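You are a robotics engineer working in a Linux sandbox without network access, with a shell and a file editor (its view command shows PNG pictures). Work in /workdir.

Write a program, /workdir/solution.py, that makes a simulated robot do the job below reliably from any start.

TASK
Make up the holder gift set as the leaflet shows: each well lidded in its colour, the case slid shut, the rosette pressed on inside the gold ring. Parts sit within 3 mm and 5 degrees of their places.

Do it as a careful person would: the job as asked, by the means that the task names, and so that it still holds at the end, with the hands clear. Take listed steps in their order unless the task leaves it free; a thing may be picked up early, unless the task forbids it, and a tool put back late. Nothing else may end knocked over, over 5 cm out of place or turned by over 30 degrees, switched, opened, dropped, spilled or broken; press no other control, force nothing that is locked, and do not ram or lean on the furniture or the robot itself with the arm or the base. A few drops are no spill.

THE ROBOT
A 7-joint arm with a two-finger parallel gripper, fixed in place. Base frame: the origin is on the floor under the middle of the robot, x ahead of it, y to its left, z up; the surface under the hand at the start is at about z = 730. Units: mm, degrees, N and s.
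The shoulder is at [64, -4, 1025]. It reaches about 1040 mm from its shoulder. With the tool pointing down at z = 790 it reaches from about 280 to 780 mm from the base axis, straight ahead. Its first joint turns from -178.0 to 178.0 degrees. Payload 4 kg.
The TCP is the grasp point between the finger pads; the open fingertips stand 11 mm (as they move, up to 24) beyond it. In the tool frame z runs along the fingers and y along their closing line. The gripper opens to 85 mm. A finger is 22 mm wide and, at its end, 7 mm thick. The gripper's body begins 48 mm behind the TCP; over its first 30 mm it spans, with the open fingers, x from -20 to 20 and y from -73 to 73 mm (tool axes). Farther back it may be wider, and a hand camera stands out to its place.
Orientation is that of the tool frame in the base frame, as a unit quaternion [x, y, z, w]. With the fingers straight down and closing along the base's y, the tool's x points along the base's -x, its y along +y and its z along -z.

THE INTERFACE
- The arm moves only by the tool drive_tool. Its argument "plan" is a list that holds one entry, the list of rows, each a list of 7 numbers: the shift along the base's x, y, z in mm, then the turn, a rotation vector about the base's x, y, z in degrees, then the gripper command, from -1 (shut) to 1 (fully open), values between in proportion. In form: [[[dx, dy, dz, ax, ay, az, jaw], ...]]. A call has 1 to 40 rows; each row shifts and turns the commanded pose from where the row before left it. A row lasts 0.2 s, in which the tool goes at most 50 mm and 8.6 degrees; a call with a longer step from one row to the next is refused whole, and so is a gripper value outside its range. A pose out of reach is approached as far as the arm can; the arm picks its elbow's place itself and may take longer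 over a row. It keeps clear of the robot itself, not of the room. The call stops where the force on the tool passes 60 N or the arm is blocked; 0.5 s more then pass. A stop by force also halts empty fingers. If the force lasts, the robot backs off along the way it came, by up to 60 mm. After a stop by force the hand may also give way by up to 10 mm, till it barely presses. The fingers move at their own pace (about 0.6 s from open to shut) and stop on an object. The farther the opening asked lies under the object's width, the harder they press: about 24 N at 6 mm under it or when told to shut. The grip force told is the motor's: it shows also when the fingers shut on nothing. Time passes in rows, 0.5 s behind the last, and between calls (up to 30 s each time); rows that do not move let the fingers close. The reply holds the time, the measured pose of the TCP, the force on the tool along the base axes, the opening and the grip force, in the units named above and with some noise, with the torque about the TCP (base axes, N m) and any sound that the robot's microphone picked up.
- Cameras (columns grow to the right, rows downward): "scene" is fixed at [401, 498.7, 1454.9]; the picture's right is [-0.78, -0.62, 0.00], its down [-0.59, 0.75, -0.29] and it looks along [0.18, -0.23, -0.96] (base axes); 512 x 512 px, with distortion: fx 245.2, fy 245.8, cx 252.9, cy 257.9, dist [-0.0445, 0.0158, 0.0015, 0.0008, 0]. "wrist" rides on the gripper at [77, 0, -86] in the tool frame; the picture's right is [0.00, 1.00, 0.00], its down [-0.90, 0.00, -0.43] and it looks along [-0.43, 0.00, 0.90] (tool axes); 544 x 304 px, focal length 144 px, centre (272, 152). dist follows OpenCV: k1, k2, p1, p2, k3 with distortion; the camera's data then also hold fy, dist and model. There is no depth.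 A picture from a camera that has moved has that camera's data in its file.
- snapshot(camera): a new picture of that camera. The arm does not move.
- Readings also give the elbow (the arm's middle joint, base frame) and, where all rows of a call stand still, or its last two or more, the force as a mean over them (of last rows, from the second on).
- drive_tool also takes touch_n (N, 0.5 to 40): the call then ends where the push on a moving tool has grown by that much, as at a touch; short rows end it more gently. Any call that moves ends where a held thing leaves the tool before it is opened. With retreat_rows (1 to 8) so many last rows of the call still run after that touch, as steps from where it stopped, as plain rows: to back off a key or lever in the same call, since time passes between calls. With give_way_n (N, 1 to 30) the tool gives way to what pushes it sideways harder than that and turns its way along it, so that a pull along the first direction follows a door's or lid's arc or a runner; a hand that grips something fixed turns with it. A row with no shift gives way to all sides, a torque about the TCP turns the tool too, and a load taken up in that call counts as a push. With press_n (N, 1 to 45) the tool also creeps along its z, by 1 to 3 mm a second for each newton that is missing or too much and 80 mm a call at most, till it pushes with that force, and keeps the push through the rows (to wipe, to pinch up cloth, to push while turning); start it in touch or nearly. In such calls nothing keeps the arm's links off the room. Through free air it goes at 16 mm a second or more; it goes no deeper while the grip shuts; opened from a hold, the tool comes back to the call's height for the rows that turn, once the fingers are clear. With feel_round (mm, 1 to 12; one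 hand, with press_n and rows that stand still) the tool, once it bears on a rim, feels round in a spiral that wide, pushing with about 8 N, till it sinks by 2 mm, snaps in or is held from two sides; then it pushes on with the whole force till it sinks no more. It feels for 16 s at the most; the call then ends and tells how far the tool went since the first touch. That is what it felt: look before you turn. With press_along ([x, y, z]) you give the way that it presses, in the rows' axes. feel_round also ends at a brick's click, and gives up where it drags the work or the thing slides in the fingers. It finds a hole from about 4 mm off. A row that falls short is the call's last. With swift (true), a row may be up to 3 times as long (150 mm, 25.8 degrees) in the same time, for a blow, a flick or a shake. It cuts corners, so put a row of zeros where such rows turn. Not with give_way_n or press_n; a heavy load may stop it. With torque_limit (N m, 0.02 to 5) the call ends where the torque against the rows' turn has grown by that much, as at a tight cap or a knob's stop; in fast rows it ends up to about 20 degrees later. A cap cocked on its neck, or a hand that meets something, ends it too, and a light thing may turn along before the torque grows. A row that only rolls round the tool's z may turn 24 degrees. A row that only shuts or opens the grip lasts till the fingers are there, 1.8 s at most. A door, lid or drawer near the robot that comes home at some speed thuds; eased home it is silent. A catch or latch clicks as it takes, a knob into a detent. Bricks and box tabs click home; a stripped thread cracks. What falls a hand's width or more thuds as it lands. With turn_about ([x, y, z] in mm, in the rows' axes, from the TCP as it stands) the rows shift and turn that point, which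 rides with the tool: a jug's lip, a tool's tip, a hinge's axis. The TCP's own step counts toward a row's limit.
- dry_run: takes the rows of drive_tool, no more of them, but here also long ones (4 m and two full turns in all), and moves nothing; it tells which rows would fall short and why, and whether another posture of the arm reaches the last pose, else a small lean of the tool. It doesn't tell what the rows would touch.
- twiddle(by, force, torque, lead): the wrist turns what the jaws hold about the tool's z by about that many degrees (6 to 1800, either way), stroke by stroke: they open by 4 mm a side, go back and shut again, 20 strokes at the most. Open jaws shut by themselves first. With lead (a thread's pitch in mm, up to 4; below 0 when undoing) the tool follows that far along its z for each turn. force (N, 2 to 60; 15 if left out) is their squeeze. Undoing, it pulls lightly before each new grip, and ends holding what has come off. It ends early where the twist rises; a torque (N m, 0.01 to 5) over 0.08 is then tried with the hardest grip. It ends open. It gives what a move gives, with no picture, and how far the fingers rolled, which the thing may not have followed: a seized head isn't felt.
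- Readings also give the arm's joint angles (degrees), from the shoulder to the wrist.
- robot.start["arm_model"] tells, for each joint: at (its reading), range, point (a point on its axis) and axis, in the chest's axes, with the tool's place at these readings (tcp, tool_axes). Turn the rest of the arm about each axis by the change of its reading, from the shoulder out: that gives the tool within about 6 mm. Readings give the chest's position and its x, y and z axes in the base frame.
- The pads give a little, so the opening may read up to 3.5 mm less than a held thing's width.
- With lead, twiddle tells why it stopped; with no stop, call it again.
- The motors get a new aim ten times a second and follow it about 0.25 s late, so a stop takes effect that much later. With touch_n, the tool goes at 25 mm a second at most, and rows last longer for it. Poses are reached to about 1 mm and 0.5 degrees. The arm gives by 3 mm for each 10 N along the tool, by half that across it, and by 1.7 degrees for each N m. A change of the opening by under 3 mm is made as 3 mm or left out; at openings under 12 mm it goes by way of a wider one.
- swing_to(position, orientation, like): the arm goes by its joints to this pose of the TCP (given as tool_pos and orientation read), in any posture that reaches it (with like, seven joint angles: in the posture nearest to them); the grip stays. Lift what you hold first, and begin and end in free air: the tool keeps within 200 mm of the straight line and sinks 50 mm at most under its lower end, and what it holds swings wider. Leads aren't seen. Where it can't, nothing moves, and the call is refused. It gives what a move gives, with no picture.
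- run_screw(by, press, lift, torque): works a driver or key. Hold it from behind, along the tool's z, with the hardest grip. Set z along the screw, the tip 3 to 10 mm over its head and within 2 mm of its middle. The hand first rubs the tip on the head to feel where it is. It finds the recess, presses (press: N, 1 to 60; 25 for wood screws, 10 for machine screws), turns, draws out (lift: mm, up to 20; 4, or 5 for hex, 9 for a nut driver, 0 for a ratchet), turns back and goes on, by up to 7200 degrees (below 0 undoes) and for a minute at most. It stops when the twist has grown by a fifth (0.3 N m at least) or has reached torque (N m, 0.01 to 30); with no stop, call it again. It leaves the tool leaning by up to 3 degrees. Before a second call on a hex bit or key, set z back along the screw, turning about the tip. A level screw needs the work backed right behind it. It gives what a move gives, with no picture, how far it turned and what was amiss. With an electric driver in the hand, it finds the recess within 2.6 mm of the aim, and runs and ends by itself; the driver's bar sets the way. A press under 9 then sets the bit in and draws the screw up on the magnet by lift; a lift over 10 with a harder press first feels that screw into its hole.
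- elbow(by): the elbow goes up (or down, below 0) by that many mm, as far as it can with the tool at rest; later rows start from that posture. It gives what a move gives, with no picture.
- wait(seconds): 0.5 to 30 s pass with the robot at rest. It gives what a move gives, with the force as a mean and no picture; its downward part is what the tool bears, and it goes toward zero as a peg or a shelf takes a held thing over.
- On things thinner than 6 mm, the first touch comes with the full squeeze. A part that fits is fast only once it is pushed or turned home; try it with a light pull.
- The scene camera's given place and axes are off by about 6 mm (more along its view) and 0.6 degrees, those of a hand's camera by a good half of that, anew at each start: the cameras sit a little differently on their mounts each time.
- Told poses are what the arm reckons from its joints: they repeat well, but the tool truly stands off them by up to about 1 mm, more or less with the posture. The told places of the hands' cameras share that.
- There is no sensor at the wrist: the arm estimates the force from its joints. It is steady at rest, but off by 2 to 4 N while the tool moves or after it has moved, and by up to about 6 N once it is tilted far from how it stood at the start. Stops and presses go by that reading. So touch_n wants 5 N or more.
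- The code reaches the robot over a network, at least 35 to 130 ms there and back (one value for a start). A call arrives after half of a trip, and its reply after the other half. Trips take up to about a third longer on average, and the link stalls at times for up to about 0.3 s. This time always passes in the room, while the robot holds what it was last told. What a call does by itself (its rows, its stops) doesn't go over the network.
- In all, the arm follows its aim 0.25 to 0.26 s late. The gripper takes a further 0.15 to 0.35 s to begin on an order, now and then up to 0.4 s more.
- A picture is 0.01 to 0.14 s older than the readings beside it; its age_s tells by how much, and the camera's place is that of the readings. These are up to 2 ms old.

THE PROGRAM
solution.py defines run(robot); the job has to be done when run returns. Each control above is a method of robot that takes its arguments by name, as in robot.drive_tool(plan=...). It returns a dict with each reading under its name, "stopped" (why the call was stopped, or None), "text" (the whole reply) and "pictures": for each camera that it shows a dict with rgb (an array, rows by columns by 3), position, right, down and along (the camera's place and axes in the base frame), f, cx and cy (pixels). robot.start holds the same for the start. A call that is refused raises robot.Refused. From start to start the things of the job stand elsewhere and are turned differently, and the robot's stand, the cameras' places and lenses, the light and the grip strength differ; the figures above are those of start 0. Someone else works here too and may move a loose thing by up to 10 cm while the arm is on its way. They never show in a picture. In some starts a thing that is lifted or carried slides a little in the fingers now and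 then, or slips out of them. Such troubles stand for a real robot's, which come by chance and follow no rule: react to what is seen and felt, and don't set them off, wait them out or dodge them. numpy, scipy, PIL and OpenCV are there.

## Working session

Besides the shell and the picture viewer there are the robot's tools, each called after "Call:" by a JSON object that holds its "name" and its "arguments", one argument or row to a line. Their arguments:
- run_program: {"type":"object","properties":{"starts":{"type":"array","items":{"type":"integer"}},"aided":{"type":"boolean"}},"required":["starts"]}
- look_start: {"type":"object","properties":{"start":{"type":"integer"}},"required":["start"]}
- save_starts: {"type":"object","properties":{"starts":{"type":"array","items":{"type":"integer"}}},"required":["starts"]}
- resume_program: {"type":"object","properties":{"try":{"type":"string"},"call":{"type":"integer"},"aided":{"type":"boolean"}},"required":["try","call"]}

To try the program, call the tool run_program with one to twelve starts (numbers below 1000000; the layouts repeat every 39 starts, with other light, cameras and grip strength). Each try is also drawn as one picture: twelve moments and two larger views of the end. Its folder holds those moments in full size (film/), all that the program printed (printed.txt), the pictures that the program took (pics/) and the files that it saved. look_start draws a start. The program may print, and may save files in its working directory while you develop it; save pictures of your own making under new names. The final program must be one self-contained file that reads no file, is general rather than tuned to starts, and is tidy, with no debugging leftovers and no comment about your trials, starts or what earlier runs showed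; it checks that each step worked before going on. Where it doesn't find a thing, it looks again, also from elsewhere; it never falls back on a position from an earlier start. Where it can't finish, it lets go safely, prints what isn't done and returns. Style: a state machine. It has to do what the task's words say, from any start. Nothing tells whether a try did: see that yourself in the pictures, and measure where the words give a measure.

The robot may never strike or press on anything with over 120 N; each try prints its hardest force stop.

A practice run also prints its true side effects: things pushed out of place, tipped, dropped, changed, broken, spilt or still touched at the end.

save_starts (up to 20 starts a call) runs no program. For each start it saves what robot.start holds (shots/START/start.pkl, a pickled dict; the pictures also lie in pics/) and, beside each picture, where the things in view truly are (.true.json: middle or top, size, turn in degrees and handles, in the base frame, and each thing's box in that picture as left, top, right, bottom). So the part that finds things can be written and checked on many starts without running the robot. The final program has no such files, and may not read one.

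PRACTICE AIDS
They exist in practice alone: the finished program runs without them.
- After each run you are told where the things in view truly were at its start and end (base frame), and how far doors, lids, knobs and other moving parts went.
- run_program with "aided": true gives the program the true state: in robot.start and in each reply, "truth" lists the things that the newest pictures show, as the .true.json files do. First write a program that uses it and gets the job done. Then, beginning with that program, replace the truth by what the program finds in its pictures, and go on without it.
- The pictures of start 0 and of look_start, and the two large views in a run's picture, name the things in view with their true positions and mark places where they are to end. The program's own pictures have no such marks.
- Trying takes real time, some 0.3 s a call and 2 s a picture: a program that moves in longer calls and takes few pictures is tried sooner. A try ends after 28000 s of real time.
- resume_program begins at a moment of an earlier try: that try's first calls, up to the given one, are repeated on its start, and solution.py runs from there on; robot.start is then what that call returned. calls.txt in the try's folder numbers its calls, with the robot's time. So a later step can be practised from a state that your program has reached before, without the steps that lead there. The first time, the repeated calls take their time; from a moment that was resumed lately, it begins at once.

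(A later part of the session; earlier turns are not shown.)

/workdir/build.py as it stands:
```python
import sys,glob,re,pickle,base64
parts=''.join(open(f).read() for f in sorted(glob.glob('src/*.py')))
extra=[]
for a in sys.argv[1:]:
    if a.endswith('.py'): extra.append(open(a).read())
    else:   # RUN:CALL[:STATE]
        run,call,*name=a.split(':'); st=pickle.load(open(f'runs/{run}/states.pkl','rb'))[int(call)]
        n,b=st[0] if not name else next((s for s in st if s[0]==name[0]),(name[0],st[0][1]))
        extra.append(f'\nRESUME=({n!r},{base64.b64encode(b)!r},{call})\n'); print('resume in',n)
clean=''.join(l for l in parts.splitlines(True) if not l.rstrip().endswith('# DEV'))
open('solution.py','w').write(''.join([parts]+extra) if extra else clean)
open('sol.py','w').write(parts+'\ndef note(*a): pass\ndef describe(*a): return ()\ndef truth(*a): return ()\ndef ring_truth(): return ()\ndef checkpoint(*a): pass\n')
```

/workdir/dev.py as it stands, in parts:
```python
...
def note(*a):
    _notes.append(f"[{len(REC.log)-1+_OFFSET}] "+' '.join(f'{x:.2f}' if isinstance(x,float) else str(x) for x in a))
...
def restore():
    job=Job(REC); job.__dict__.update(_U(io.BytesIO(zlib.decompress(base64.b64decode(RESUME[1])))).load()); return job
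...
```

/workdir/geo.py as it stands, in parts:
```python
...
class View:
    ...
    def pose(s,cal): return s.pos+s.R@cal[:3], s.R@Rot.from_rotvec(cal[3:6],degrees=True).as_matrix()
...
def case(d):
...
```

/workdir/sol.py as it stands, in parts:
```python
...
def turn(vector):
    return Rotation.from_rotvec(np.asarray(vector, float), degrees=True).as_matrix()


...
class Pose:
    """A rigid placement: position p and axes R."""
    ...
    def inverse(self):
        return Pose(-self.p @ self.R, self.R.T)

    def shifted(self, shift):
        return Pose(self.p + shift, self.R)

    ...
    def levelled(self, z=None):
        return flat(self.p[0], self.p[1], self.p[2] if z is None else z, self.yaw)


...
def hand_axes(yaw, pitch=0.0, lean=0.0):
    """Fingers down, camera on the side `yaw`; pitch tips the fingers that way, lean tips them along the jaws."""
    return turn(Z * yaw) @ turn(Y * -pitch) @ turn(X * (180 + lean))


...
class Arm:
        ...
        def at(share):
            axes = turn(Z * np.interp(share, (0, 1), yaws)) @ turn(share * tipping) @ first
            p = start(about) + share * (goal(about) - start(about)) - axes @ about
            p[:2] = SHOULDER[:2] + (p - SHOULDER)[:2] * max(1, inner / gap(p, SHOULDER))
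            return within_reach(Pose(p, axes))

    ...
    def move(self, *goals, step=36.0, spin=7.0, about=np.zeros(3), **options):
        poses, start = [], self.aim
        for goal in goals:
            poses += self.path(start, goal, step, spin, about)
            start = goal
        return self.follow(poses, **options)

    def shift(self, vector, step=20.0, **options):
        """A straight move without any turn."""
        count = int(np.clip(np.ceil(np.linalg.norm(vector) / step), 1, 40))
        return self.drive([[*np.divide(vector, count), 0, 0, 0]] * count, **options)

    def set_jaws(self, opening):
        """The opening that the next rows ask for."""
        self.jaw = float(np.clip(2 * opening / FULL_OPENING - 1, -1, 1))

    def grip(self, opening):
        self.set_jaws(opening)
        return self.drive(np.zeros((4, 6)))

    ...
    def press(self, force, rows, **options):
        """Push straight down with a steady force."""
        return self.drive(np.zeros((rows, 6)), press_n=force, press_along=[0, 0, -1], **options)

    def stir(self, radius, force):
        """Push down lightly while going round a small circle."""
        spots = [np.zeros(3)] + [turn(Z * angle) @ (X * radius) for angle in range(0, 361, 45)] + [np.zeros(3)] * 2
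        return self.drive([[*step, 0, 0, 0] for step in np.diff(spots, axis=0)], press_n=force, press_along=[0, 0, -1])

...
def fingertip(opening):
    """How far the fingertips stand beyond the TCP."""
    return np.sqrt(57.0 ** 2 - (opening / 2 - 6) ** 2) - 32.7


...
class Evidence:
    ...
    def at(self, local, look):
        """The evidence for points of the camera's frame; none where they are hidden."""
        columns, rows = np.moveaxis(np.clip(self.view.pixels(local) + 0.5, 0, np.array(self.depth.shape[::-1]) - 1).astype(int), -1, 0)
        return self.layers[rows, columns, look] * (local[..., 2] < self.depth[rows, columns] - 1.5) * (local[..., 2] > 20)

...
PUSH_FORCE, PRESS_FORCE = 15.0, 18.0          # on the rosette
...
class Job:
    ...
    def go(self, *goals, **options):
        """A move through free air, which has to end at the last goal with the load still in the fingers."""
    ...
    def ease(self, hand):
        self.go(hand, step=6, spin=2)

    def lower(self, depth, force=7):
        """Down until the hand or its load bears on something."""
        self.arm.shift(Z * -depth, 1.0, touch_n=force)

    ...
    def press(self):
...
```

Call:
{"name": "resume_program", "arguments": {
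  "try": "064_start20",
  "call": 290,
  "aided": true
}}

```text
start 20: the program ran to its end; ended at 603 s after 91 calls; force stops 0; side effects: none; picture: runs/065_start20/film.png
truly, at the start (base frame, mm): waxed holder block middle [367.0, 494.0, 746.0], turned 69.0 degrees; waxed holder block middle [280.0, 342.0, 746.0], turned 27.0 degrees; waxed holder block middle [222.0, 515.0, 746.0], turned 26.0 degrees; knobbed lid middle [290.0, 239.0, 743.0], turned 17.0 degrees; knobbed lid middle [138.0, 312.0, 743.0], turned -48.0 degrees; knobbed lid middle [435.0, 93.0, 743.0], turned -25.0 degrees; knobbed lid middle [407.0, 215.0, 743.0], turned 107.0 degrees; knobbed lid middle [671.0, 215.0, 743.0], turned -60.0 degrees; knobbed lid middle [470.0, 159.0, 743.0], turned 143.0 degrees; sliding fretwork lid middle [593.0, 18.0, 743.0], turned 45.0 degrees; stick-on rosette middle [331.0, 576.0, 740.0], turned -62.0 degrees; presentation case middle [490.0, 320.0, 766.0], turned -45.0 degrees; wooden collar middle [65.0, 519.0, 754.0], turned -49.0 degrees
truly, at the end (base frame, mm): waxed holder block middle [440.0, 370.0, 752.0], turned 45.0 degrees; waxed holder block middle [539.0, 271.0, 752.0], turned 45.0 degrees; knobbed lid middle [455.0, 386.0, 775.0], turned 16.0 degrees; knobbed lid middle [426.0, 355.0, 775.0], turned 123.0 degrees; knobbed lid middle [554.0, 287.0, 775.0], turned -49.0 degrees; knobbed lid middle [525.0, 255.0, 775.0], turned 158.0 degrees; sliding fretwork lid middle [493.0, 318.0, 802.0], turned -45.0 degrees; stick-on rosette middle [489.0, 322.0, 806.0], turned 134.0 degrees; presentation case middle [490.0, 321.0, 766.0], turned -45.0 degrees; leaflet middle [692.0, 504.0, 863.0], turned -44.0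 degrees
0 ([489.0, 321.0, 806.0], 0, 135.0) [-1.7 -3.  17.2] [(np.float64(-0.9), np.float64(10.3), 806.0), (np.float64(-0.8), np.float64(7.0), 806.0), (np.float64(-0.7), np.float64(3.2), 806.0), (np.float64(1.3), np.float64(1.2), 806.0), (np.float64(3.6), np.float64(1.6), 806.0), (np.float64(11.5), np.float64(0.3), 806.0)]
1 ([489.0, 321.0, 806.0], 0, 135.0) [-3.2 -3.4 18. ] [(np.float64(-0.8), np.float64(11.4), 806.0), (np.float64(-0.7), np.float64(6.6), 806.0), (np.float64(-0.6), np.float64(3.0), 806.0), (np.float64(0.6), np.float64(1.2), 806.0), (np.float64(3.3), np.float64(0.0), 806.0), (np.float64(10.5), np.float64(0.2), 806.0)]
2 ([489.0, 321.0, 806.0], 0, 135.0) [-2.4 -1.8 18.6] [(np.float64(-0.7), np.float64(10.1), 806.0), (np.float64(-0.6), np.float64(7.0), 806.0), (np.float64(-0.5), np.float64(3.3), 806.0), (np.float64(1.6), np.float64(2.0), 806.0), (np.float64(3.7), np.float64(2.3), 806.0), (np.float64(12.4), np.float64(0.4), 806.0)]
3 ([489.0, 321.0, 806.0], 0, 135.0) [-3.1 -3.  17.6] [(np.float64(-1.0), np.float64(10.9), 806.0), (np.float64(-0.9), np.float64(7.6), 806.0), (np.float64(-0.9), np.float64(4.5), 806.0), (np.float64(0.4), np.float64(2.8), 806.0), (np.float64(2.7), np.float64(2.4), 806.0), (np.float64(11.2), np.float64(0.8), 806.0)]
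4 ([489.0, 321.0, 806.0], 0, 135.0) [-1.3 -3.3 17.8] [(np.float64(-1.0), np.float64(12.1), 806.0), (np.float64(-0.9), np.float64(9.1), 806.0), (np.float64(-0.8), np.float64(5.0), 806.0), (np.float64(1.4), np.float64(3.3), 809.0), (np.float64(4.0), np.float64(0.6), 811.0), (np.float64(11.9), np.float64(1.8), 819.0)]
STUCK ([489.0, 321.0, 819.0], 0, 135.0)
12 ([484.0, 326.0, 818.0], 1, 135.0)
30 ([478.0, 332.0, 819.0], 1, 135.0)
60 ([468.0, 343.0, 824.0], 1, 135.0)
0 ([489.0, 321.0, 819.0], 0, 134.0)
down ([489.0, 322.0, 806.0], 0, 134.0) [-0.9 -1.1  7.3]
opened ([489.0, 322.0, 806.0], 0, 134.0) [0.3 0.6 1.7]
up ([489.0, 322.0, 806.0], 0, 134.0)
```

```bash
cd /workdir && cat > exp18.py <<'EOF'

def ros():
    r=REC.snapshot(camera='wrist'); t=[t for t in r['truth'] if 'rosette' in t['name']]
    return t and (t[0]['centre'],t[0]['tilt'],t[0]['yaw'])
def main(robot):
    job=restore(); arm=job.arm; arm.note(robot.start); arm.set_jaws(48); at=arm.pose
    print('released',ros(),arm.pose.p)
    for k in range(4):
        arm.shift(Z*7); print('up',ros(),arm.pose.p[2])
    for k in range(3):
        robot.wait(seconds=3); print('wait',ros())
    arm.move(at,step=4,touch_n=5); print('down',ros(),arm.force)
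    arm.grip(56); print('wider',ros(),arm.force)
    arm.shift(Z*25,6); print('up',ros())
EOF
python3 build.py dev.py exp18.py 064_start23:274:stick
```

```text
resume in stick
```

Call:
{"name": "resume_program", "arguments": {
  "try": "064_start23",
  "call": 283,
  "aided": true
}}

```text
start 23: the program ran to its end; ended at 508 s after 21 calls; force stops 0; side effects: set rosette is still touched; picture: runs/066_start23/film.png
truly, at the start (base frame, mm): waxed holder block middle [448.0, 540.0, 746.0], turned -129.0 degrees; waxed holder block middle [338.0, 424.0, 746.0], turned 81.0 degrees; waxed holder block middle [399.0, 345.0, 746.0], turned 42.0 degrees; knobbed lid middle [337.0, 283.0, 743.0], turned -45.0 degrees; knobbed lid middle [528.0, 132.0, 743.0], turned -41.0 degrees; knobbed lid middle [583.0, 191.0, 743.0], turned -111.0 degrees; knobbed lid middle [278.0, 488.0, 743.0], turned -124.0 degrees; knobbed lid middle [478.0, 258.0, 743.0], turned 167.0 degrees; knobbed lid middle [744.0, 224.0, 743.0], turned -127.0 degrees; sliding fretwork lid middle [666.0, 4.0, 752.0], turned -45.0 degrees; stick-on rosette middle [396.0, 618.0, 740.0], turned 33.0 degrees; presentation case middle [561.0, 391.0, 766.0], turned -45.0 degrees
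truly, at the end (base frame, mm): waxed holder block middle [609.0, 343.0, 752.0], turned -135.0 degrees; waxed holder block middle [559.0, 391.0, 752.0], turned 45.0 degrees; knobbed lid middle [526.0, 456.0, 775.0], turned -43.0 degrees; knobbed lid middle [496.0, 425.0, 775.0], turned -19.0 degrees; knobbed lid middle [625.0, 359.0, 775.0], turned 168.0 degrees; knobbed lid middle [594.0, 328.0, 775.0], turned -112.0 degrees; sliding fretwork lid middle [563.0, 389.0, 802.0], turned -45.0 degrees; stick-on rosette middle [562.0, 402.0, 819.0], turned -156.0 degrees; presentation case middle [560.0, 392.0, 766.0], turned -45.0 degrees; leaflet middle [815.0, 457.0, 863.0], turned -32.0 degrees
released ([561.0, 395.0, 810.0], 9, -137.0) [562.2 395.6 824.1]
up ([560.0, 394.0, 813.0], 20, -137.0) 831.5
up ([560.0, 394.0, 816.0], 29, -138.0) 838.2
up ([561.0, 395.0, 818.0], 39, -140.0) 845.1
up ([561.0, 397.0, 820.0], 53, -142.0) 851.9
wait ([561.0, 397.0, 820.0], 53, -142.0)
wait ([561.0, 397.0, 820.0], 53, -142.0)
wait ([561.0, 397.0, 820.0], 53, -143.0)
down ([557.0, 399.0, 810.0], 10, -151.0) [1.2 0.2 1.5]
wider ([560.0, 402.0, 810.0], 11, -151.0) [1.2 0.3 1.4]
up ([562.0, 402.0, 819.0], 51, -156.0)
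```

```bash
cd /workdir && cat > exp18.py <<'EOF'

def ros():
    r=REC.snapshot(camera='wrist'); t=[t for t in r['truth'] if 'rosette' in t['name']]
    return t and (t[0]['centre'],t[0]['tilt'],t[0]['yaw'])
def main(robot):
    job=restore(); arm=job.arm; arm.note(robot.start); arm.set_jaws(48); at=arm.pose
    R=at@job.hold.inverse()
    def test(name):
        arm.grip(48); a=ros(); arm.shift(Z*10,5); r=ros(); print(name,a,r)
        if r[1]<3: return True
        arm.move(at,step=4,touch_n=5)
    def repinch(w):
        arm.grip(w+3.2); arm.grip(w); print('  squeeze',arm.opening,arm.squeeze)
    repinch(40.4)
    if test('repinch'): return
    repinch(40.4); job.lower(4,5); print(arm.pose.p-at.p,arm.force)
    if test('lower'): return
    repinch(40.4); arm.move(R@Pose(Y*-20,turn(X*-7))@Pose(Y*20)@job.hold,spin=2,touch_n=6); print(arm.force,arm.squeeze,ros())
    if test('lever'): return
    repinch(40.4); repinch(40.0); repinch(39.6); repinch(39.2)
    if test('deeper'): return
    job.lower(4,5); arm.shift(R.R[:,0]*4,2); arm.shift(R.R[:,0]*-4,2)
    if test('rub'): return
EOF
python3 build.py dev.py exp18.py 064_start23:274:stick
```

```text
resume in stick
```

Call:
{"name": "resume_program", "arguments": {
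  "try": "064_start23",
  "call": 283,
  "aided": true
}}

```text
start 23: the program ran to its end; ended at 535 s after 44 calls; force stops 0; side effects: none; picture: runs/067_start23/film.png
truly, at the start (base frame, mm): waxed holder block middle [448.0, 540.0, 746.0], turned -129.0 degrees; waxed holder block middle [338.0, 424.0, 746.0], turned 81.0 degrees; waxed holder block middle [399.0, 345.0, 746.0], turned 42.0 degrees; knobbed lid middle [337.0, 283.0, 743.0], turned -45.0 degrees; knobbed lid middle [528.0, 132.0, 743.0], turned -41.0 degrees; knobbed lid middle [583.0, 191.0, 743.0], turned -111.0 degrees; knobbed lid middle [278.0, 488.0, 743.0], turned -124.0 degrees; knobbed lid middle [478.0, 258.0, 743.0], turned 167.0 degrees; knobbed lid middle [744.0, 224.0, 743.0], turned -127.0 degrees; sliding fretwork lid middle [666.0, 4.0, 752.0], turned -45.0 degrees; stick-on rosette middle [396.0, 618.0, 740.0], turned 33.0 degrees; presentation case middle [561.0, 391.0, 766.0], turned -45.0 degrees
truly, at the end (base frame, mm): waxed holder block middle [609.0, 343.0, 752.0], turned -135.0 degrees; waxed holder block middle [559.0, 391.0, 752.0], turned 45.0 degrees; knobbed lid middle [526.0, 456.0, 775.0], turned -43.0 degrees; knobbed lid middle [496.0, 425.0, 775.0], turned -19.0 degrees; knobbed lid middle [625.0, 359.0, 775.0], turned 168.0 degrees; knobbed lid middle [594.0, 328.0, 775.0], turned -112.0 degrees; sliding fretwork lid middle [564.0, 389.0, 802.0], turned -45.0 degrees; stick-on rosette middle [558.0, 401.0, 806.0], turned -157.0 degrees; presentation case middle [560.0, 392.0, 766.0], turned -45.0 degrees; leaflet middle [815.0, 457.0, 863.0], turned -32.0 degrees
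  squeeze 40.7 0.6
repinch ([561.0, 395.0, 810.0], 9, -138.0) ([560.0, 394.0, 814.0], 23, -138.0)
  squeeze 40.7 0.1
[ 0.3 -0.3 -3.2] [ 0.3 -0.9  4.3]
lower ([560.0, 396.0, 808.0], 5, -140.0) ([559.0, 395.0, 812.0], 18, -141.0)
  squeeze 40.7 0.0
[1.3 0.3 2.2] 1.1 ([556.0, 395.0, 810.0], 9, -145.0)
lever ([559.0, 397.0, 810.0], 10, -144.0) ([558.0, 397.0, 815.0], 25, -146.0)
  squeeze 40.7 0.0
  squeeze 40.0 0.0
  squeeze 40.0 0.0
  squeeze 38.7 0.1
deeper ([557.0, 400.0, 810.0], 10, -155.0) ([556.0, 400.0, 814.0], 25, -157.0)
rub ([558.0, 401.0, 806.0], 0, -157.0) ([558.0, 401.0, 806.0], 0, -157.0)
```

```bash
cd /workdir && cat > exp18.py <<'EOF'

def ros():
    r=REC.snapshot(camera='wrist'); t=[t for t in r['truth'] if 'rosette' in t['name']]
    return t and (t[0]['centre'],t[0]['tilt'],t[0]['yaw'])
def main(robot):
    job=restore(); arm=job.arm; arm.note(robot.start); arm.set_jaws(48); at=arm.pose
    R=(at@job.hold.inverse()).levelled(); at=at.shifted(R.R[:,1]*4)
    def test(name):
        a=ros(); arm.shift(Z*12,5); r=ros(); print(name,a,r)
        if r[1]<3: return True
        arm.move(at,step=4,touch_n=5)
    arm.move(at,step=2)
    job.lower(6,5); print(arm.pose.p-at.p,arm.force)
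    if test('lower'): return
    job.lower(6,5); arm.shift(R.R[:,0]*2,2); print(ros(),arm.force); arm.shift(R.R[:,0]*-4,2); print(ros(),arm.force); arm.shift(R.R[:,0]*2,2)
    if test('rub'): return
    job.lower(6,5); arm.shift(R.R[:,1]*3,2); print(ros(),arm.force); arm.shift(R.R[:,1]*-5,2)
    if test('ruby'): return
    job.lower(6,5); arm.shift(R.R[:,0]*4,2); print(ros(),arm.force); arm.shift(R.R[:,0]*-4,2)
    if test('rub4'): return
    job.lower(6,5); arm.stir(3,5)
    if test('stir'): return
EOF
python3 build.py dev.py exp18.py 064_start23:274:stick
```

```text
resume in stick
```

Call:
{"name": "resume_program", "arguments": {
  "try": "064_start23",
  "call": 283,
  "aided": true
}}

```text
start 23: the program ran to its end; ended at 520 s after 38 calls; force stops 0; side effects: set rosette is still touched; picture: runs/068_start23/film.png
truly, at the start (base frame, mm): waxed holder block middle [448.0, 540.0, 746.0], turned -129.0 degrees; waxed holder block middle [338.0, 424.0, 746.0], turned 81.0 degrees; waxed holder block middle [399.0, 345.0, 746.0], turned 42.0 degrees; knobbed lid middle [337.0, 283.0, 743.0], turned -45.0 degrees; knobbed lid middle [528.0, 132.0, 743.0], turned -41.0 degrees; knobbed lid middle [583.0, 191.0, 743.0], turned -111.0 degrees; knobbed lid middle [278.0, 488.0, 743.0], turned -124.0 degrees; knobbed lid middle [478.0, 258.0, 743.0], turned 167.0 degrees; knobbed lid middle [744.0, 224.0, 743.0], turned -127.0 degrees; sliding fretwork lid middle [666.0, 4.0, 752.0], turned -45.0 degrees; stick-on rosette middle [396.0, 618.0, 740.0], turned 33.0 degrees; presentation case middle [561.0, 391.0, 766.0], turned -45.0 degrees
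truly, at the end (base frame, mm): waxed holder block middle [609.0, 343.0, 752.0], turned -135.0 degrees; waxed holder block middle [559.0, 391.0, 752.0], turned 45.0 degrees; knobbed lid middle [526.0, 456.0, 775.0], turned -43.0 degrees; knobbed lid middle [496.0, 425.0, 775.0], turned -19.0 degrees; knobbed lid middle [625.0, 359.0, 775.0], turned 168.0 degrees; knobbed lid middle [594.0, 328.0, 775.0], turned -112.0 degrees; sliding fretwork lid middle [563.0, 389.0, 802.0], turned -45.0 degrees; stick-on rosette middle [556.0, 397.0, 810.0], turned -151.0 degrees; presentation case middle [560.0, 392.0, 766.0], turned -45.0 degrees; leaflet middle [815.0, 457.0, 863.0], turned -32.0 degrees
[ 0.1  0.2 -4.1] [-0.1 -0.6  4.5]
lower ([558.0, 393.0, 808.0], 5, -138.0) ([557.0, 391.0, 812.0], 17, -139.0)
([558.0, 394.0, 808.0], 5, -138.0) [ 2.8 -1.8  4.7]
([559.0, 394.0, 808.0], 5, -140.0) [0.8 0.3 3.9]
rub ([559.0, 394.0, 808.0], 5, -141.0) ([557.0, 392.0, 813.0], 18, -141.0)
([556.0, 393.0, 808.0], 5, -142.0) [1.9 0.9 4.6]
ruby ([556.0, 393.0, 808.0], 5, -142.0) ([558.0, 395.0, 812.0], 16, -142.0)
([555.0, 395.0, 808.0], 5, -140.0) [ 1.2 -0.2  3.4]
rub4 ([556.0, 394.0, 808.0], 5, -146.0) ([555.0, 394.0, 813.0], 20, -146.0)
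stir ([557.0, 396.0, 808.0], 5, -150.0) ([554.0, 395.0, 812.0], 16, -150.0)
```

```bash
cd /workdir && cat > exp18.py <<'EOF'

def ros():
    r=REC.snapshot(camera='wrist'); t=[t for t in r['truth'] if 'rosette' in t['name']]
    return t and (t[0]['centre'],t[0]['tilt'],t[0]['yaw'])
def main(robot):
    job=restore(); arm=job.arm; arm.note(robot.start); arm.set_jaws(48); C=job.bench.case.pose
    for k in range(4):
        arm.shift(C.R[:,0]*10,3); print(ros())
    arm.shift(Z*25,6); r=ros(); print('up',r)
    arm.set_jaws(0); axes=hand_axes(C.yaw+90); job.go(Pose(arm.pose.p+Z*30,axes))
    for k in range(14):
        top=Pose(np.array(r[0])+Z*10.5+C.R@(np.random.normal(size=3)*(1,1,0))-axes[:,2]*fingertip(0),axes)
        arm.set_jaws(0); job.go(top.shifted(Z*15)); job.ease(top.shifted(Z*3)); arm.press(PRESS_FORCE,20)
        arm.press(6,5); f=arm.force[2]; arm.grip(36); a=arm.pose.p[2]-top.p[2]; arm.shift(Z*25,6); r=ros(); print(k,f,round(a,1),r)
        if r[0][2]>808: break
EOF
python3 build.py dev.py exp18.py 064_start23:274:stick
```

```text
resume in stick
```

Call:
{"name": "resume_program", "arguments": {
  "try": "064_start23",
  "call": 283,
  "aided": true
}}

```text
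start 23: the program crashed; ended at 500 s after 11 calls; force stops 0; side effects: set rosette is still touched; picture: runs/069_start23/film.png
truly, at the start (base frame, mm): waxed holder block middle [448.0, 540.0, 746.0], turned -129.0 degrees; waxed holder block middle [338.0, 424.0, 746.0], turned 81.0 degrees; waxed holder block middle [399.0, 345.0, 746.0], turned 42.0 degrees; knobbed lid middle [337.0, 283.0, 743.0], turned -45.0 degrees; knobbed lid middle [528.0, 132.0, 743.0], turned -41.0 degrees; knobbed lid middle [583.0, 191.0, 743.0], turned -111.0 degrees; knobbed lid middle [278.0, 488.0, 743.0], turned -124.0 degrees; knobbed lid middle [478.0, 258.0, 743.0], turned 167.0 degrees; knobbed lid middle [744.0, 224.0, 743.0], turned -127.0 degrees; sliding fretwork lid middle [666.0, 4.0, 752.0], turned -45.0 degrees; stick-on rosette middle [396.0, 618.0, 740.0], turned 33.0 degrees; presentation case middle [561.0, 391.0, 766.0], turned -45.0 degrees
truly, at the end (base frame, mm): waxed holder block middle [609.0, 343.0, 752.0], turned -135.0 degrees; waxed holder block middle [510.0, 440.0, 752.0], turned 45.0 degrees; waxed holder block middle [559.0, 391.0, 752.0], turned 45.0 degrees; knobbed lid middle [526.0, 456.0, 775.0], turned -43.0 degrees; knobbed lid middle [496.0, 425.0, 775.0], turned -19.0 degrees; knobbed lid middle [625.0, 359.0, 775.0], turned 168.0 degrees; knobbed lid middle [594.0, 328.0, 775.0], turned -112.0 degrees; sliding fretwork lid middle [563.0, 389.0, 802.0], turned -45.0 degrees; stick-on rosette middle [582.0, 359.0, 833.0], turned -178.0 degrees; presentation case middle [560.0, 392.0, 766.0], turned -45.0 degrees; leaflet middle [815.0, 457.0, 863.0], turned -32.0 degrees
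([565.0, 392.0, 810.0], 10, -151.0)
([571.0, 386.0, 810.0], 10, -155.0)
([579.0, 379.0, 810.0], 10, -154.0)
([586.0, 372.0, 809.0], 9, -155.0)
up ([587.0, 371.0, 819.0], 49, -159.0)
Traceback (most recent call last):
  File "solution.py", line 2177, in run
    try: main(REC)
         ~~~~^^^^^
  File "solution.py", line 2193, in main
    arm.set_jaws(0); axes=hand_axes(C.yaw+90); job.go(Pose(arm.pose.p+Z*30,axes))
                                               ~~~~~~^^^^^^^^^^^^^^^^^^^^^^^^^^^^
  File "solution.py", line 1436, in go
    self.check_grip()
    ~~~~~~~~~~~~~~~^^
  File "solution.py", line 1430, in check_grip
    raise Lost
<run_path>.Lost
```

```bash
cd /workdir && ls && wc -l src/*
```

```text
build.py
c13.py
cols.py
dev.py
drop.py
dv.py
ed.py
exp1.py
exp10.py
exp11.py
exp12.py
exp13.py
exp14.py
exp15.py
exp16.py
exp17.py
exp18.py
exp2.py
exp3.py
exp4.py
exp5.py
exp6.py
exp7.py
exp8.py
exp9.py
fit1.pkl
fit1.py
fit2.pkl
fit2.py
geo.py
lay.py
leaf.py
lib0.py
mA.py
mB.py
mont.py
pics
rp.py
rs.py
runs
sd.py
shots
sm.py
sol.py
solution.py
src
src_v1
src_v2
src_v3
src_v4
start0
t1.py
t10.py
t11.py
t12.py
t13.py
t14.py
t15.py
t16.py
t17.py
t18.py
t19.py
t2.py
t20.py
t21.py
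t22.py
t23.py
t24.py
t25.py
t26.py
t27.py
t28.py
t29.py
t3.py
t4.py
t5.py
t6.py
t7.py
t8.py
t9.py
tr.py
view
vw.py
    34 src/a_head.py
    96 src/b_geom.py
   106 src/c_arm.py
   217 src/d_shapes.py
   192 src/e_sight.py
   204 src/f_find.py
   144 src/f_strays.py
   346 src/g_plan.py
   785 src/h_job.py
  2124 total
```

```bash
cd /workdir && cat src/a_head.py src/b_geom.py src/c_arm.py
```

```text
"""Make up the holder gift set: blocks into the case, a lid on each well, cover slid shut, rosette on.

The program is a state machine (see Job).  Everything is located with the hand camera, by fitting
edge models of the parts to its pictures.  Units: mm, degrees, N.
"""
import functools
import itertools

import cv2
import numpy as np
from scipy.spatial.transform import Rotation

X, Y, Z = np.eye(3)

# Robot
SHOULDER = np.array([60.0, 0.0, 1025.0])
WRIST_TO_TCP = 309.5
FOLD, REACH = 255.0, 716.0    # how near to the shoulder and how far from it the wrist centre may be
INNER_RADIUS = 330.0          # paths keep this far from the first joint's axis
MAX_ROLL = 150.0              # of the hand from the arm's heading, to stay within the last joint's range
FULL_OPENING = 85.0
TABLE = 730.0

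# The set.  The case's x points to its open end; the cover's x points to its lip, from the middle of the gold ring.
CASE_SIZE = (122.0, 65.1, 73.0)           # half length, half width, height
SILL, FELT, FLOOR = 61.6, 12.0, 6.3       # heights of the open end's wall, the insert and the pockets' floor
POCKETS = (-70.1, 0.0, 70.1)
BLOCK_SIZE = (46.0, 22.5, 32.6)
WELL, WELL_RADIUS = 21.5, 19.5            # a well's axis from the block's middle, and its radius
PLUG, DISC, KNOB = 6.5, 9.5, 25.6         # heights on a knobbed lid
COVER_ENDS, PLATE = (-112.5, 121.7), 4.0
LIP = (110.1, 53.7, 15.1)                 # inner face, half length, height
ROSETTE_SIZE = (19.75, 21.0)              # middle to a side of its eight-sided foot, height


# ---------------------------------------------------------------- geometry

def wrap(angle, period=360.0):
    return (angle + period / 2) % period - period / 2


def turn(vector):
    return Rotation.from_rotvec(np.asarray(vector, float), degrees=True).as_matrix()


def turn_of(matrix):
    return Rotation.from_matrix(matrix).as_rotvec(degrees=True)


def heading(vector):
    return float(np.degrees(np.arctan2(vector[1], vector[0])))


def bearing(point):
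    """Direction of a point as seen from the shoulder."""
    return heading(point - SHOULDER)


def gap(a, b):
    """Level distance between two points."""
    return float(np.linalg.norm((a - b)[:2]))


class Pose:
    """A rigid placement: position p and axes R."""

    def __init__(self, p=(0, 0, 0), R=np.eye(3)):
        self.p = np.array(p, float)
        self.R = np.array(R, float)

    def __matmul__(self, other):
        return Pose(self(other.p), self.R @ other.R)

    def __call__(self, points):
        return np.asarray(points, float) @ self.R.T + self.p

    def inverse(self):
        return Pose(-self.p @ self.R, self.R.T)

    def shifted(self, shift):
        return Pose(self.p + shift, self.R)

    def nudged(self, step):
        """Shifted by step[:3] and turned by step[3:], both in the pose's own axes."""
        return self @ Pose(step[:3], turn(step[3:6]))

    @property
    def yaw(self):
        return heading(self.R[:, 0])

    @property
    def tilt(self):
        return float(np.degrees(np.arccos(np.clip(self.R[2, 2], -1, 1))))

    def levelled(self, z=None):
        return flat(self.p[0], self.p[1], self.p[2] if z is None else z, self.yaw)


def flat(x, y, z, yaw=0.0):
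    return Pose((x, y, z), turn(Z * yaw))


def table_at(point):
    return flat(point[0], point[1], TABLE)


CAMERA = Pose((77.0, 0.0, -87.7), turn(Y * -25.5) @ turn(Z * 90))     # in the tool frame


def hand_axes(yaw, pitch=0.0, lean=0.0):
    """Fingers down, camera on the side `yaw`; pitch tips the fingers that way, lean tips them along the jaws."""
    return turn(Z * yaw) @ turn(Y * -pitch) @ turn(X * (180 + lean))


def stretch(hand):
    """Distance of the wrist centre from the shoulder."""
    return float(np.linalg.norm(hand(Z * -WRIST_TO_TCP) - SHOULDER))


def roll_of(hand):
    return wrap(hand.yaw - bearing(hand.p))


def within_reach(hand):
    """The pose, moved level toward the shoulder or away from it as far as the arm demands."""
    arm = hand(Z * -WRIST_TO_TCP) - SHOULDER
    level = np.hypot(arm[0], arm[1])
    limits = np.sqrt(np.maximum(np.square([FOLD - 4, REACH + 4]) - arm[2] ** 2, 0))
    return hand.shifted((np.clip(level, *limits) / level - 1) * arm * (1, 1, 0))


# ---------------------------------------------------------------- arm

class Arm:
    """Moves the hand.  `pose` is where it last read; `aim` is the commanded pose, from which rows count."""

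    def __init__(self, robot):
        self.robot = robot
        self.jaw = 1.0
        self.note(robot.start)

    def note(self, reply):
        self.aim = self.pose = Pose(reply["tool_pos"], Rotation.from_quat(reply["orientation"]).as_matrix())
        self.opening, self.squeeze = reply["gripper_width"], reply["grasp_force"]
        self.force = np.array(reply["wrist_force"])
        return not reply["stopped"]

    def drive(self, rows, **options):
        """Rows of shift and turn.  False if the arm was stopped."""
        aim = self.aim
        for row in rows:
            aim = Pose(aim.p + row[:3], turn(row[3:]) @ aim.R)
        done = self.note(self.robot.drive_tool(plan=[[[*map(float, row), self.jaw] for row in rows]], **options))
        miss = aim.inverse() @ self.pose
        if done and "press_n" not in options and np.linalg.norm(miss.p) < 2.5:
            self.aim = aim.nudged(0.3 * np.r_[miss.p, turn_of(miss.R)])
        return done

    def follow(self, poses, **options):
        """One row to each pose.  False if the arm was stopped or fell short."""
        for first in range(0, len(poses), 40):
            batch = poses[first:first + 40]
            rows = [[*(b.p - a.p), *turn_of(b.R @ a.R.T)] for a, b in zip([self.aim] + batch, batch)]
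            if not self.drive(rows, **options):
                return False
            miss = self.pose.inverse() @ batch[-1]
            if np.linalg.norm(miss.p) > 9 or np.linalg.norm(turn_of(miss.R)) > 4:
                return False
        return True

    @staticmethod
    def path(start, goal, step, spin, about):
        """Poses from start to goal, along which the point `about` of the tool frame goes straight.

        The hand rolls the way that its last joint allows, and a level load stays level.
        """
        yaws = [bearing(pose.p) + roll_of(pose) for pose in (start, goal)]
        first, last = (turn(Z * -pose.yaw) @ pose.R for pose in (start, goal))
        tipping = turn_of(last @ first.T)
        inner = min(INNER_RADIUS, gap(start.p, SHOULDER), gap(goal.p, SHOULDER)) if gap(start.p, goal.p) > 250 else 0

        def at(share):
            axes = turn(Z * np.interp(share, (0, 1), yaws)) @ turn(share * tipping) @ first
            p = start(about) + share * (goal(about) - start(about)) - axes @ about
            p[:2] = SHOULDER[:2] + (p - SHOULDER)[:2] * max(1, inner / gap(p, SHOULDER))
            return within_reach(Pose(p, axes))

        shares = np.linspace(0, 1, 21)
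        poses = [at(share) for share in shares]
        effort = np.cumsum([0] + [max(np.linalg.norm(b.p - a.p) / step, np.linalg.norm(turn_of(b.R @ a.R.T)) / spin, 1e-6)
                                  for a, b in zip(poses, poses[1:])])
        count = int(np.ceil(effort[-1]))
        levels = np.cumsum([0.35] + [1] * count + [0.35] if count > 2 else [1] * count)
        return [at(share) for share in np.interp(levels / levels[-1] * effort[-1], effort, shares)]

    def move(self, *goals, step=36.0, spin=7.0, about=np.zeros(3), **options):
        poses, start = [], self.aim
        for goal in goals:
            poses += self.path(start, goal, step, spin, about)
            start = goal
        return self.follow(poses, **options)

    def shift(self, vector, step=20.0, **options):
        """A straight move without any turn."""
        count = int(np.clip(np.ceil(np.linalg.norm(vector) / step), 1, 40))
        return self.drive([[*np.divide(vector, count), 0, 0, 0]] * count, **options)

    def set_jaws(self, opening):
        """The opening that the next rows ask for."""
        self.jaw = float(np.clip(2 * opening / FULL_OPENING - 1, -1, 1))

    def grip(self, opening):
        self.set_jaws(opening)
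        return self.drive(np.zeros((4, 6)))

    def mean_squeeze(self):
        readings = [self.squeeze] + [self.robot.wait(seconds=0.5)["grasp_force"] for _ in range(3)]
        return float(np.mean(readings))

    def press(self, force, rows, **options):
        """Push straight down with a steady force."""
        return self.drive(np.zeros((rows, 6)), press_n=force, press_along=[0, 0, -1], **options)

    def stir(self, radius, force):
        """Push down lightly while going round a small circle."""
        spots = [np.zeros(3)] + [turn(Z * angle) @ (X * radius) for angle in range(0, 361, 45)] + [np.zeros(3)] * 2
        return self.drive([[*step, 0, 0, 0] for step in np.diff(spots, axis=0)], press_n=force, press_along=[0, 0, -1])

    def unwind(self, goal):
        """Go to a pose with the elbow up and the last joint in the middle of its range."""
        posture = [bearing(goal.p), 25.0, 0.0, 85.0, 0.0, 70.0, 0.0]
        try:
            self.note(self.robot.swing_to(position=goal.p.tolist(), like=posture,
                                          orientation=Rotation.from_matrix(goal.R).as_quat().tolist()))
        except self.robot.Refused:
            self.move(goal)
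```

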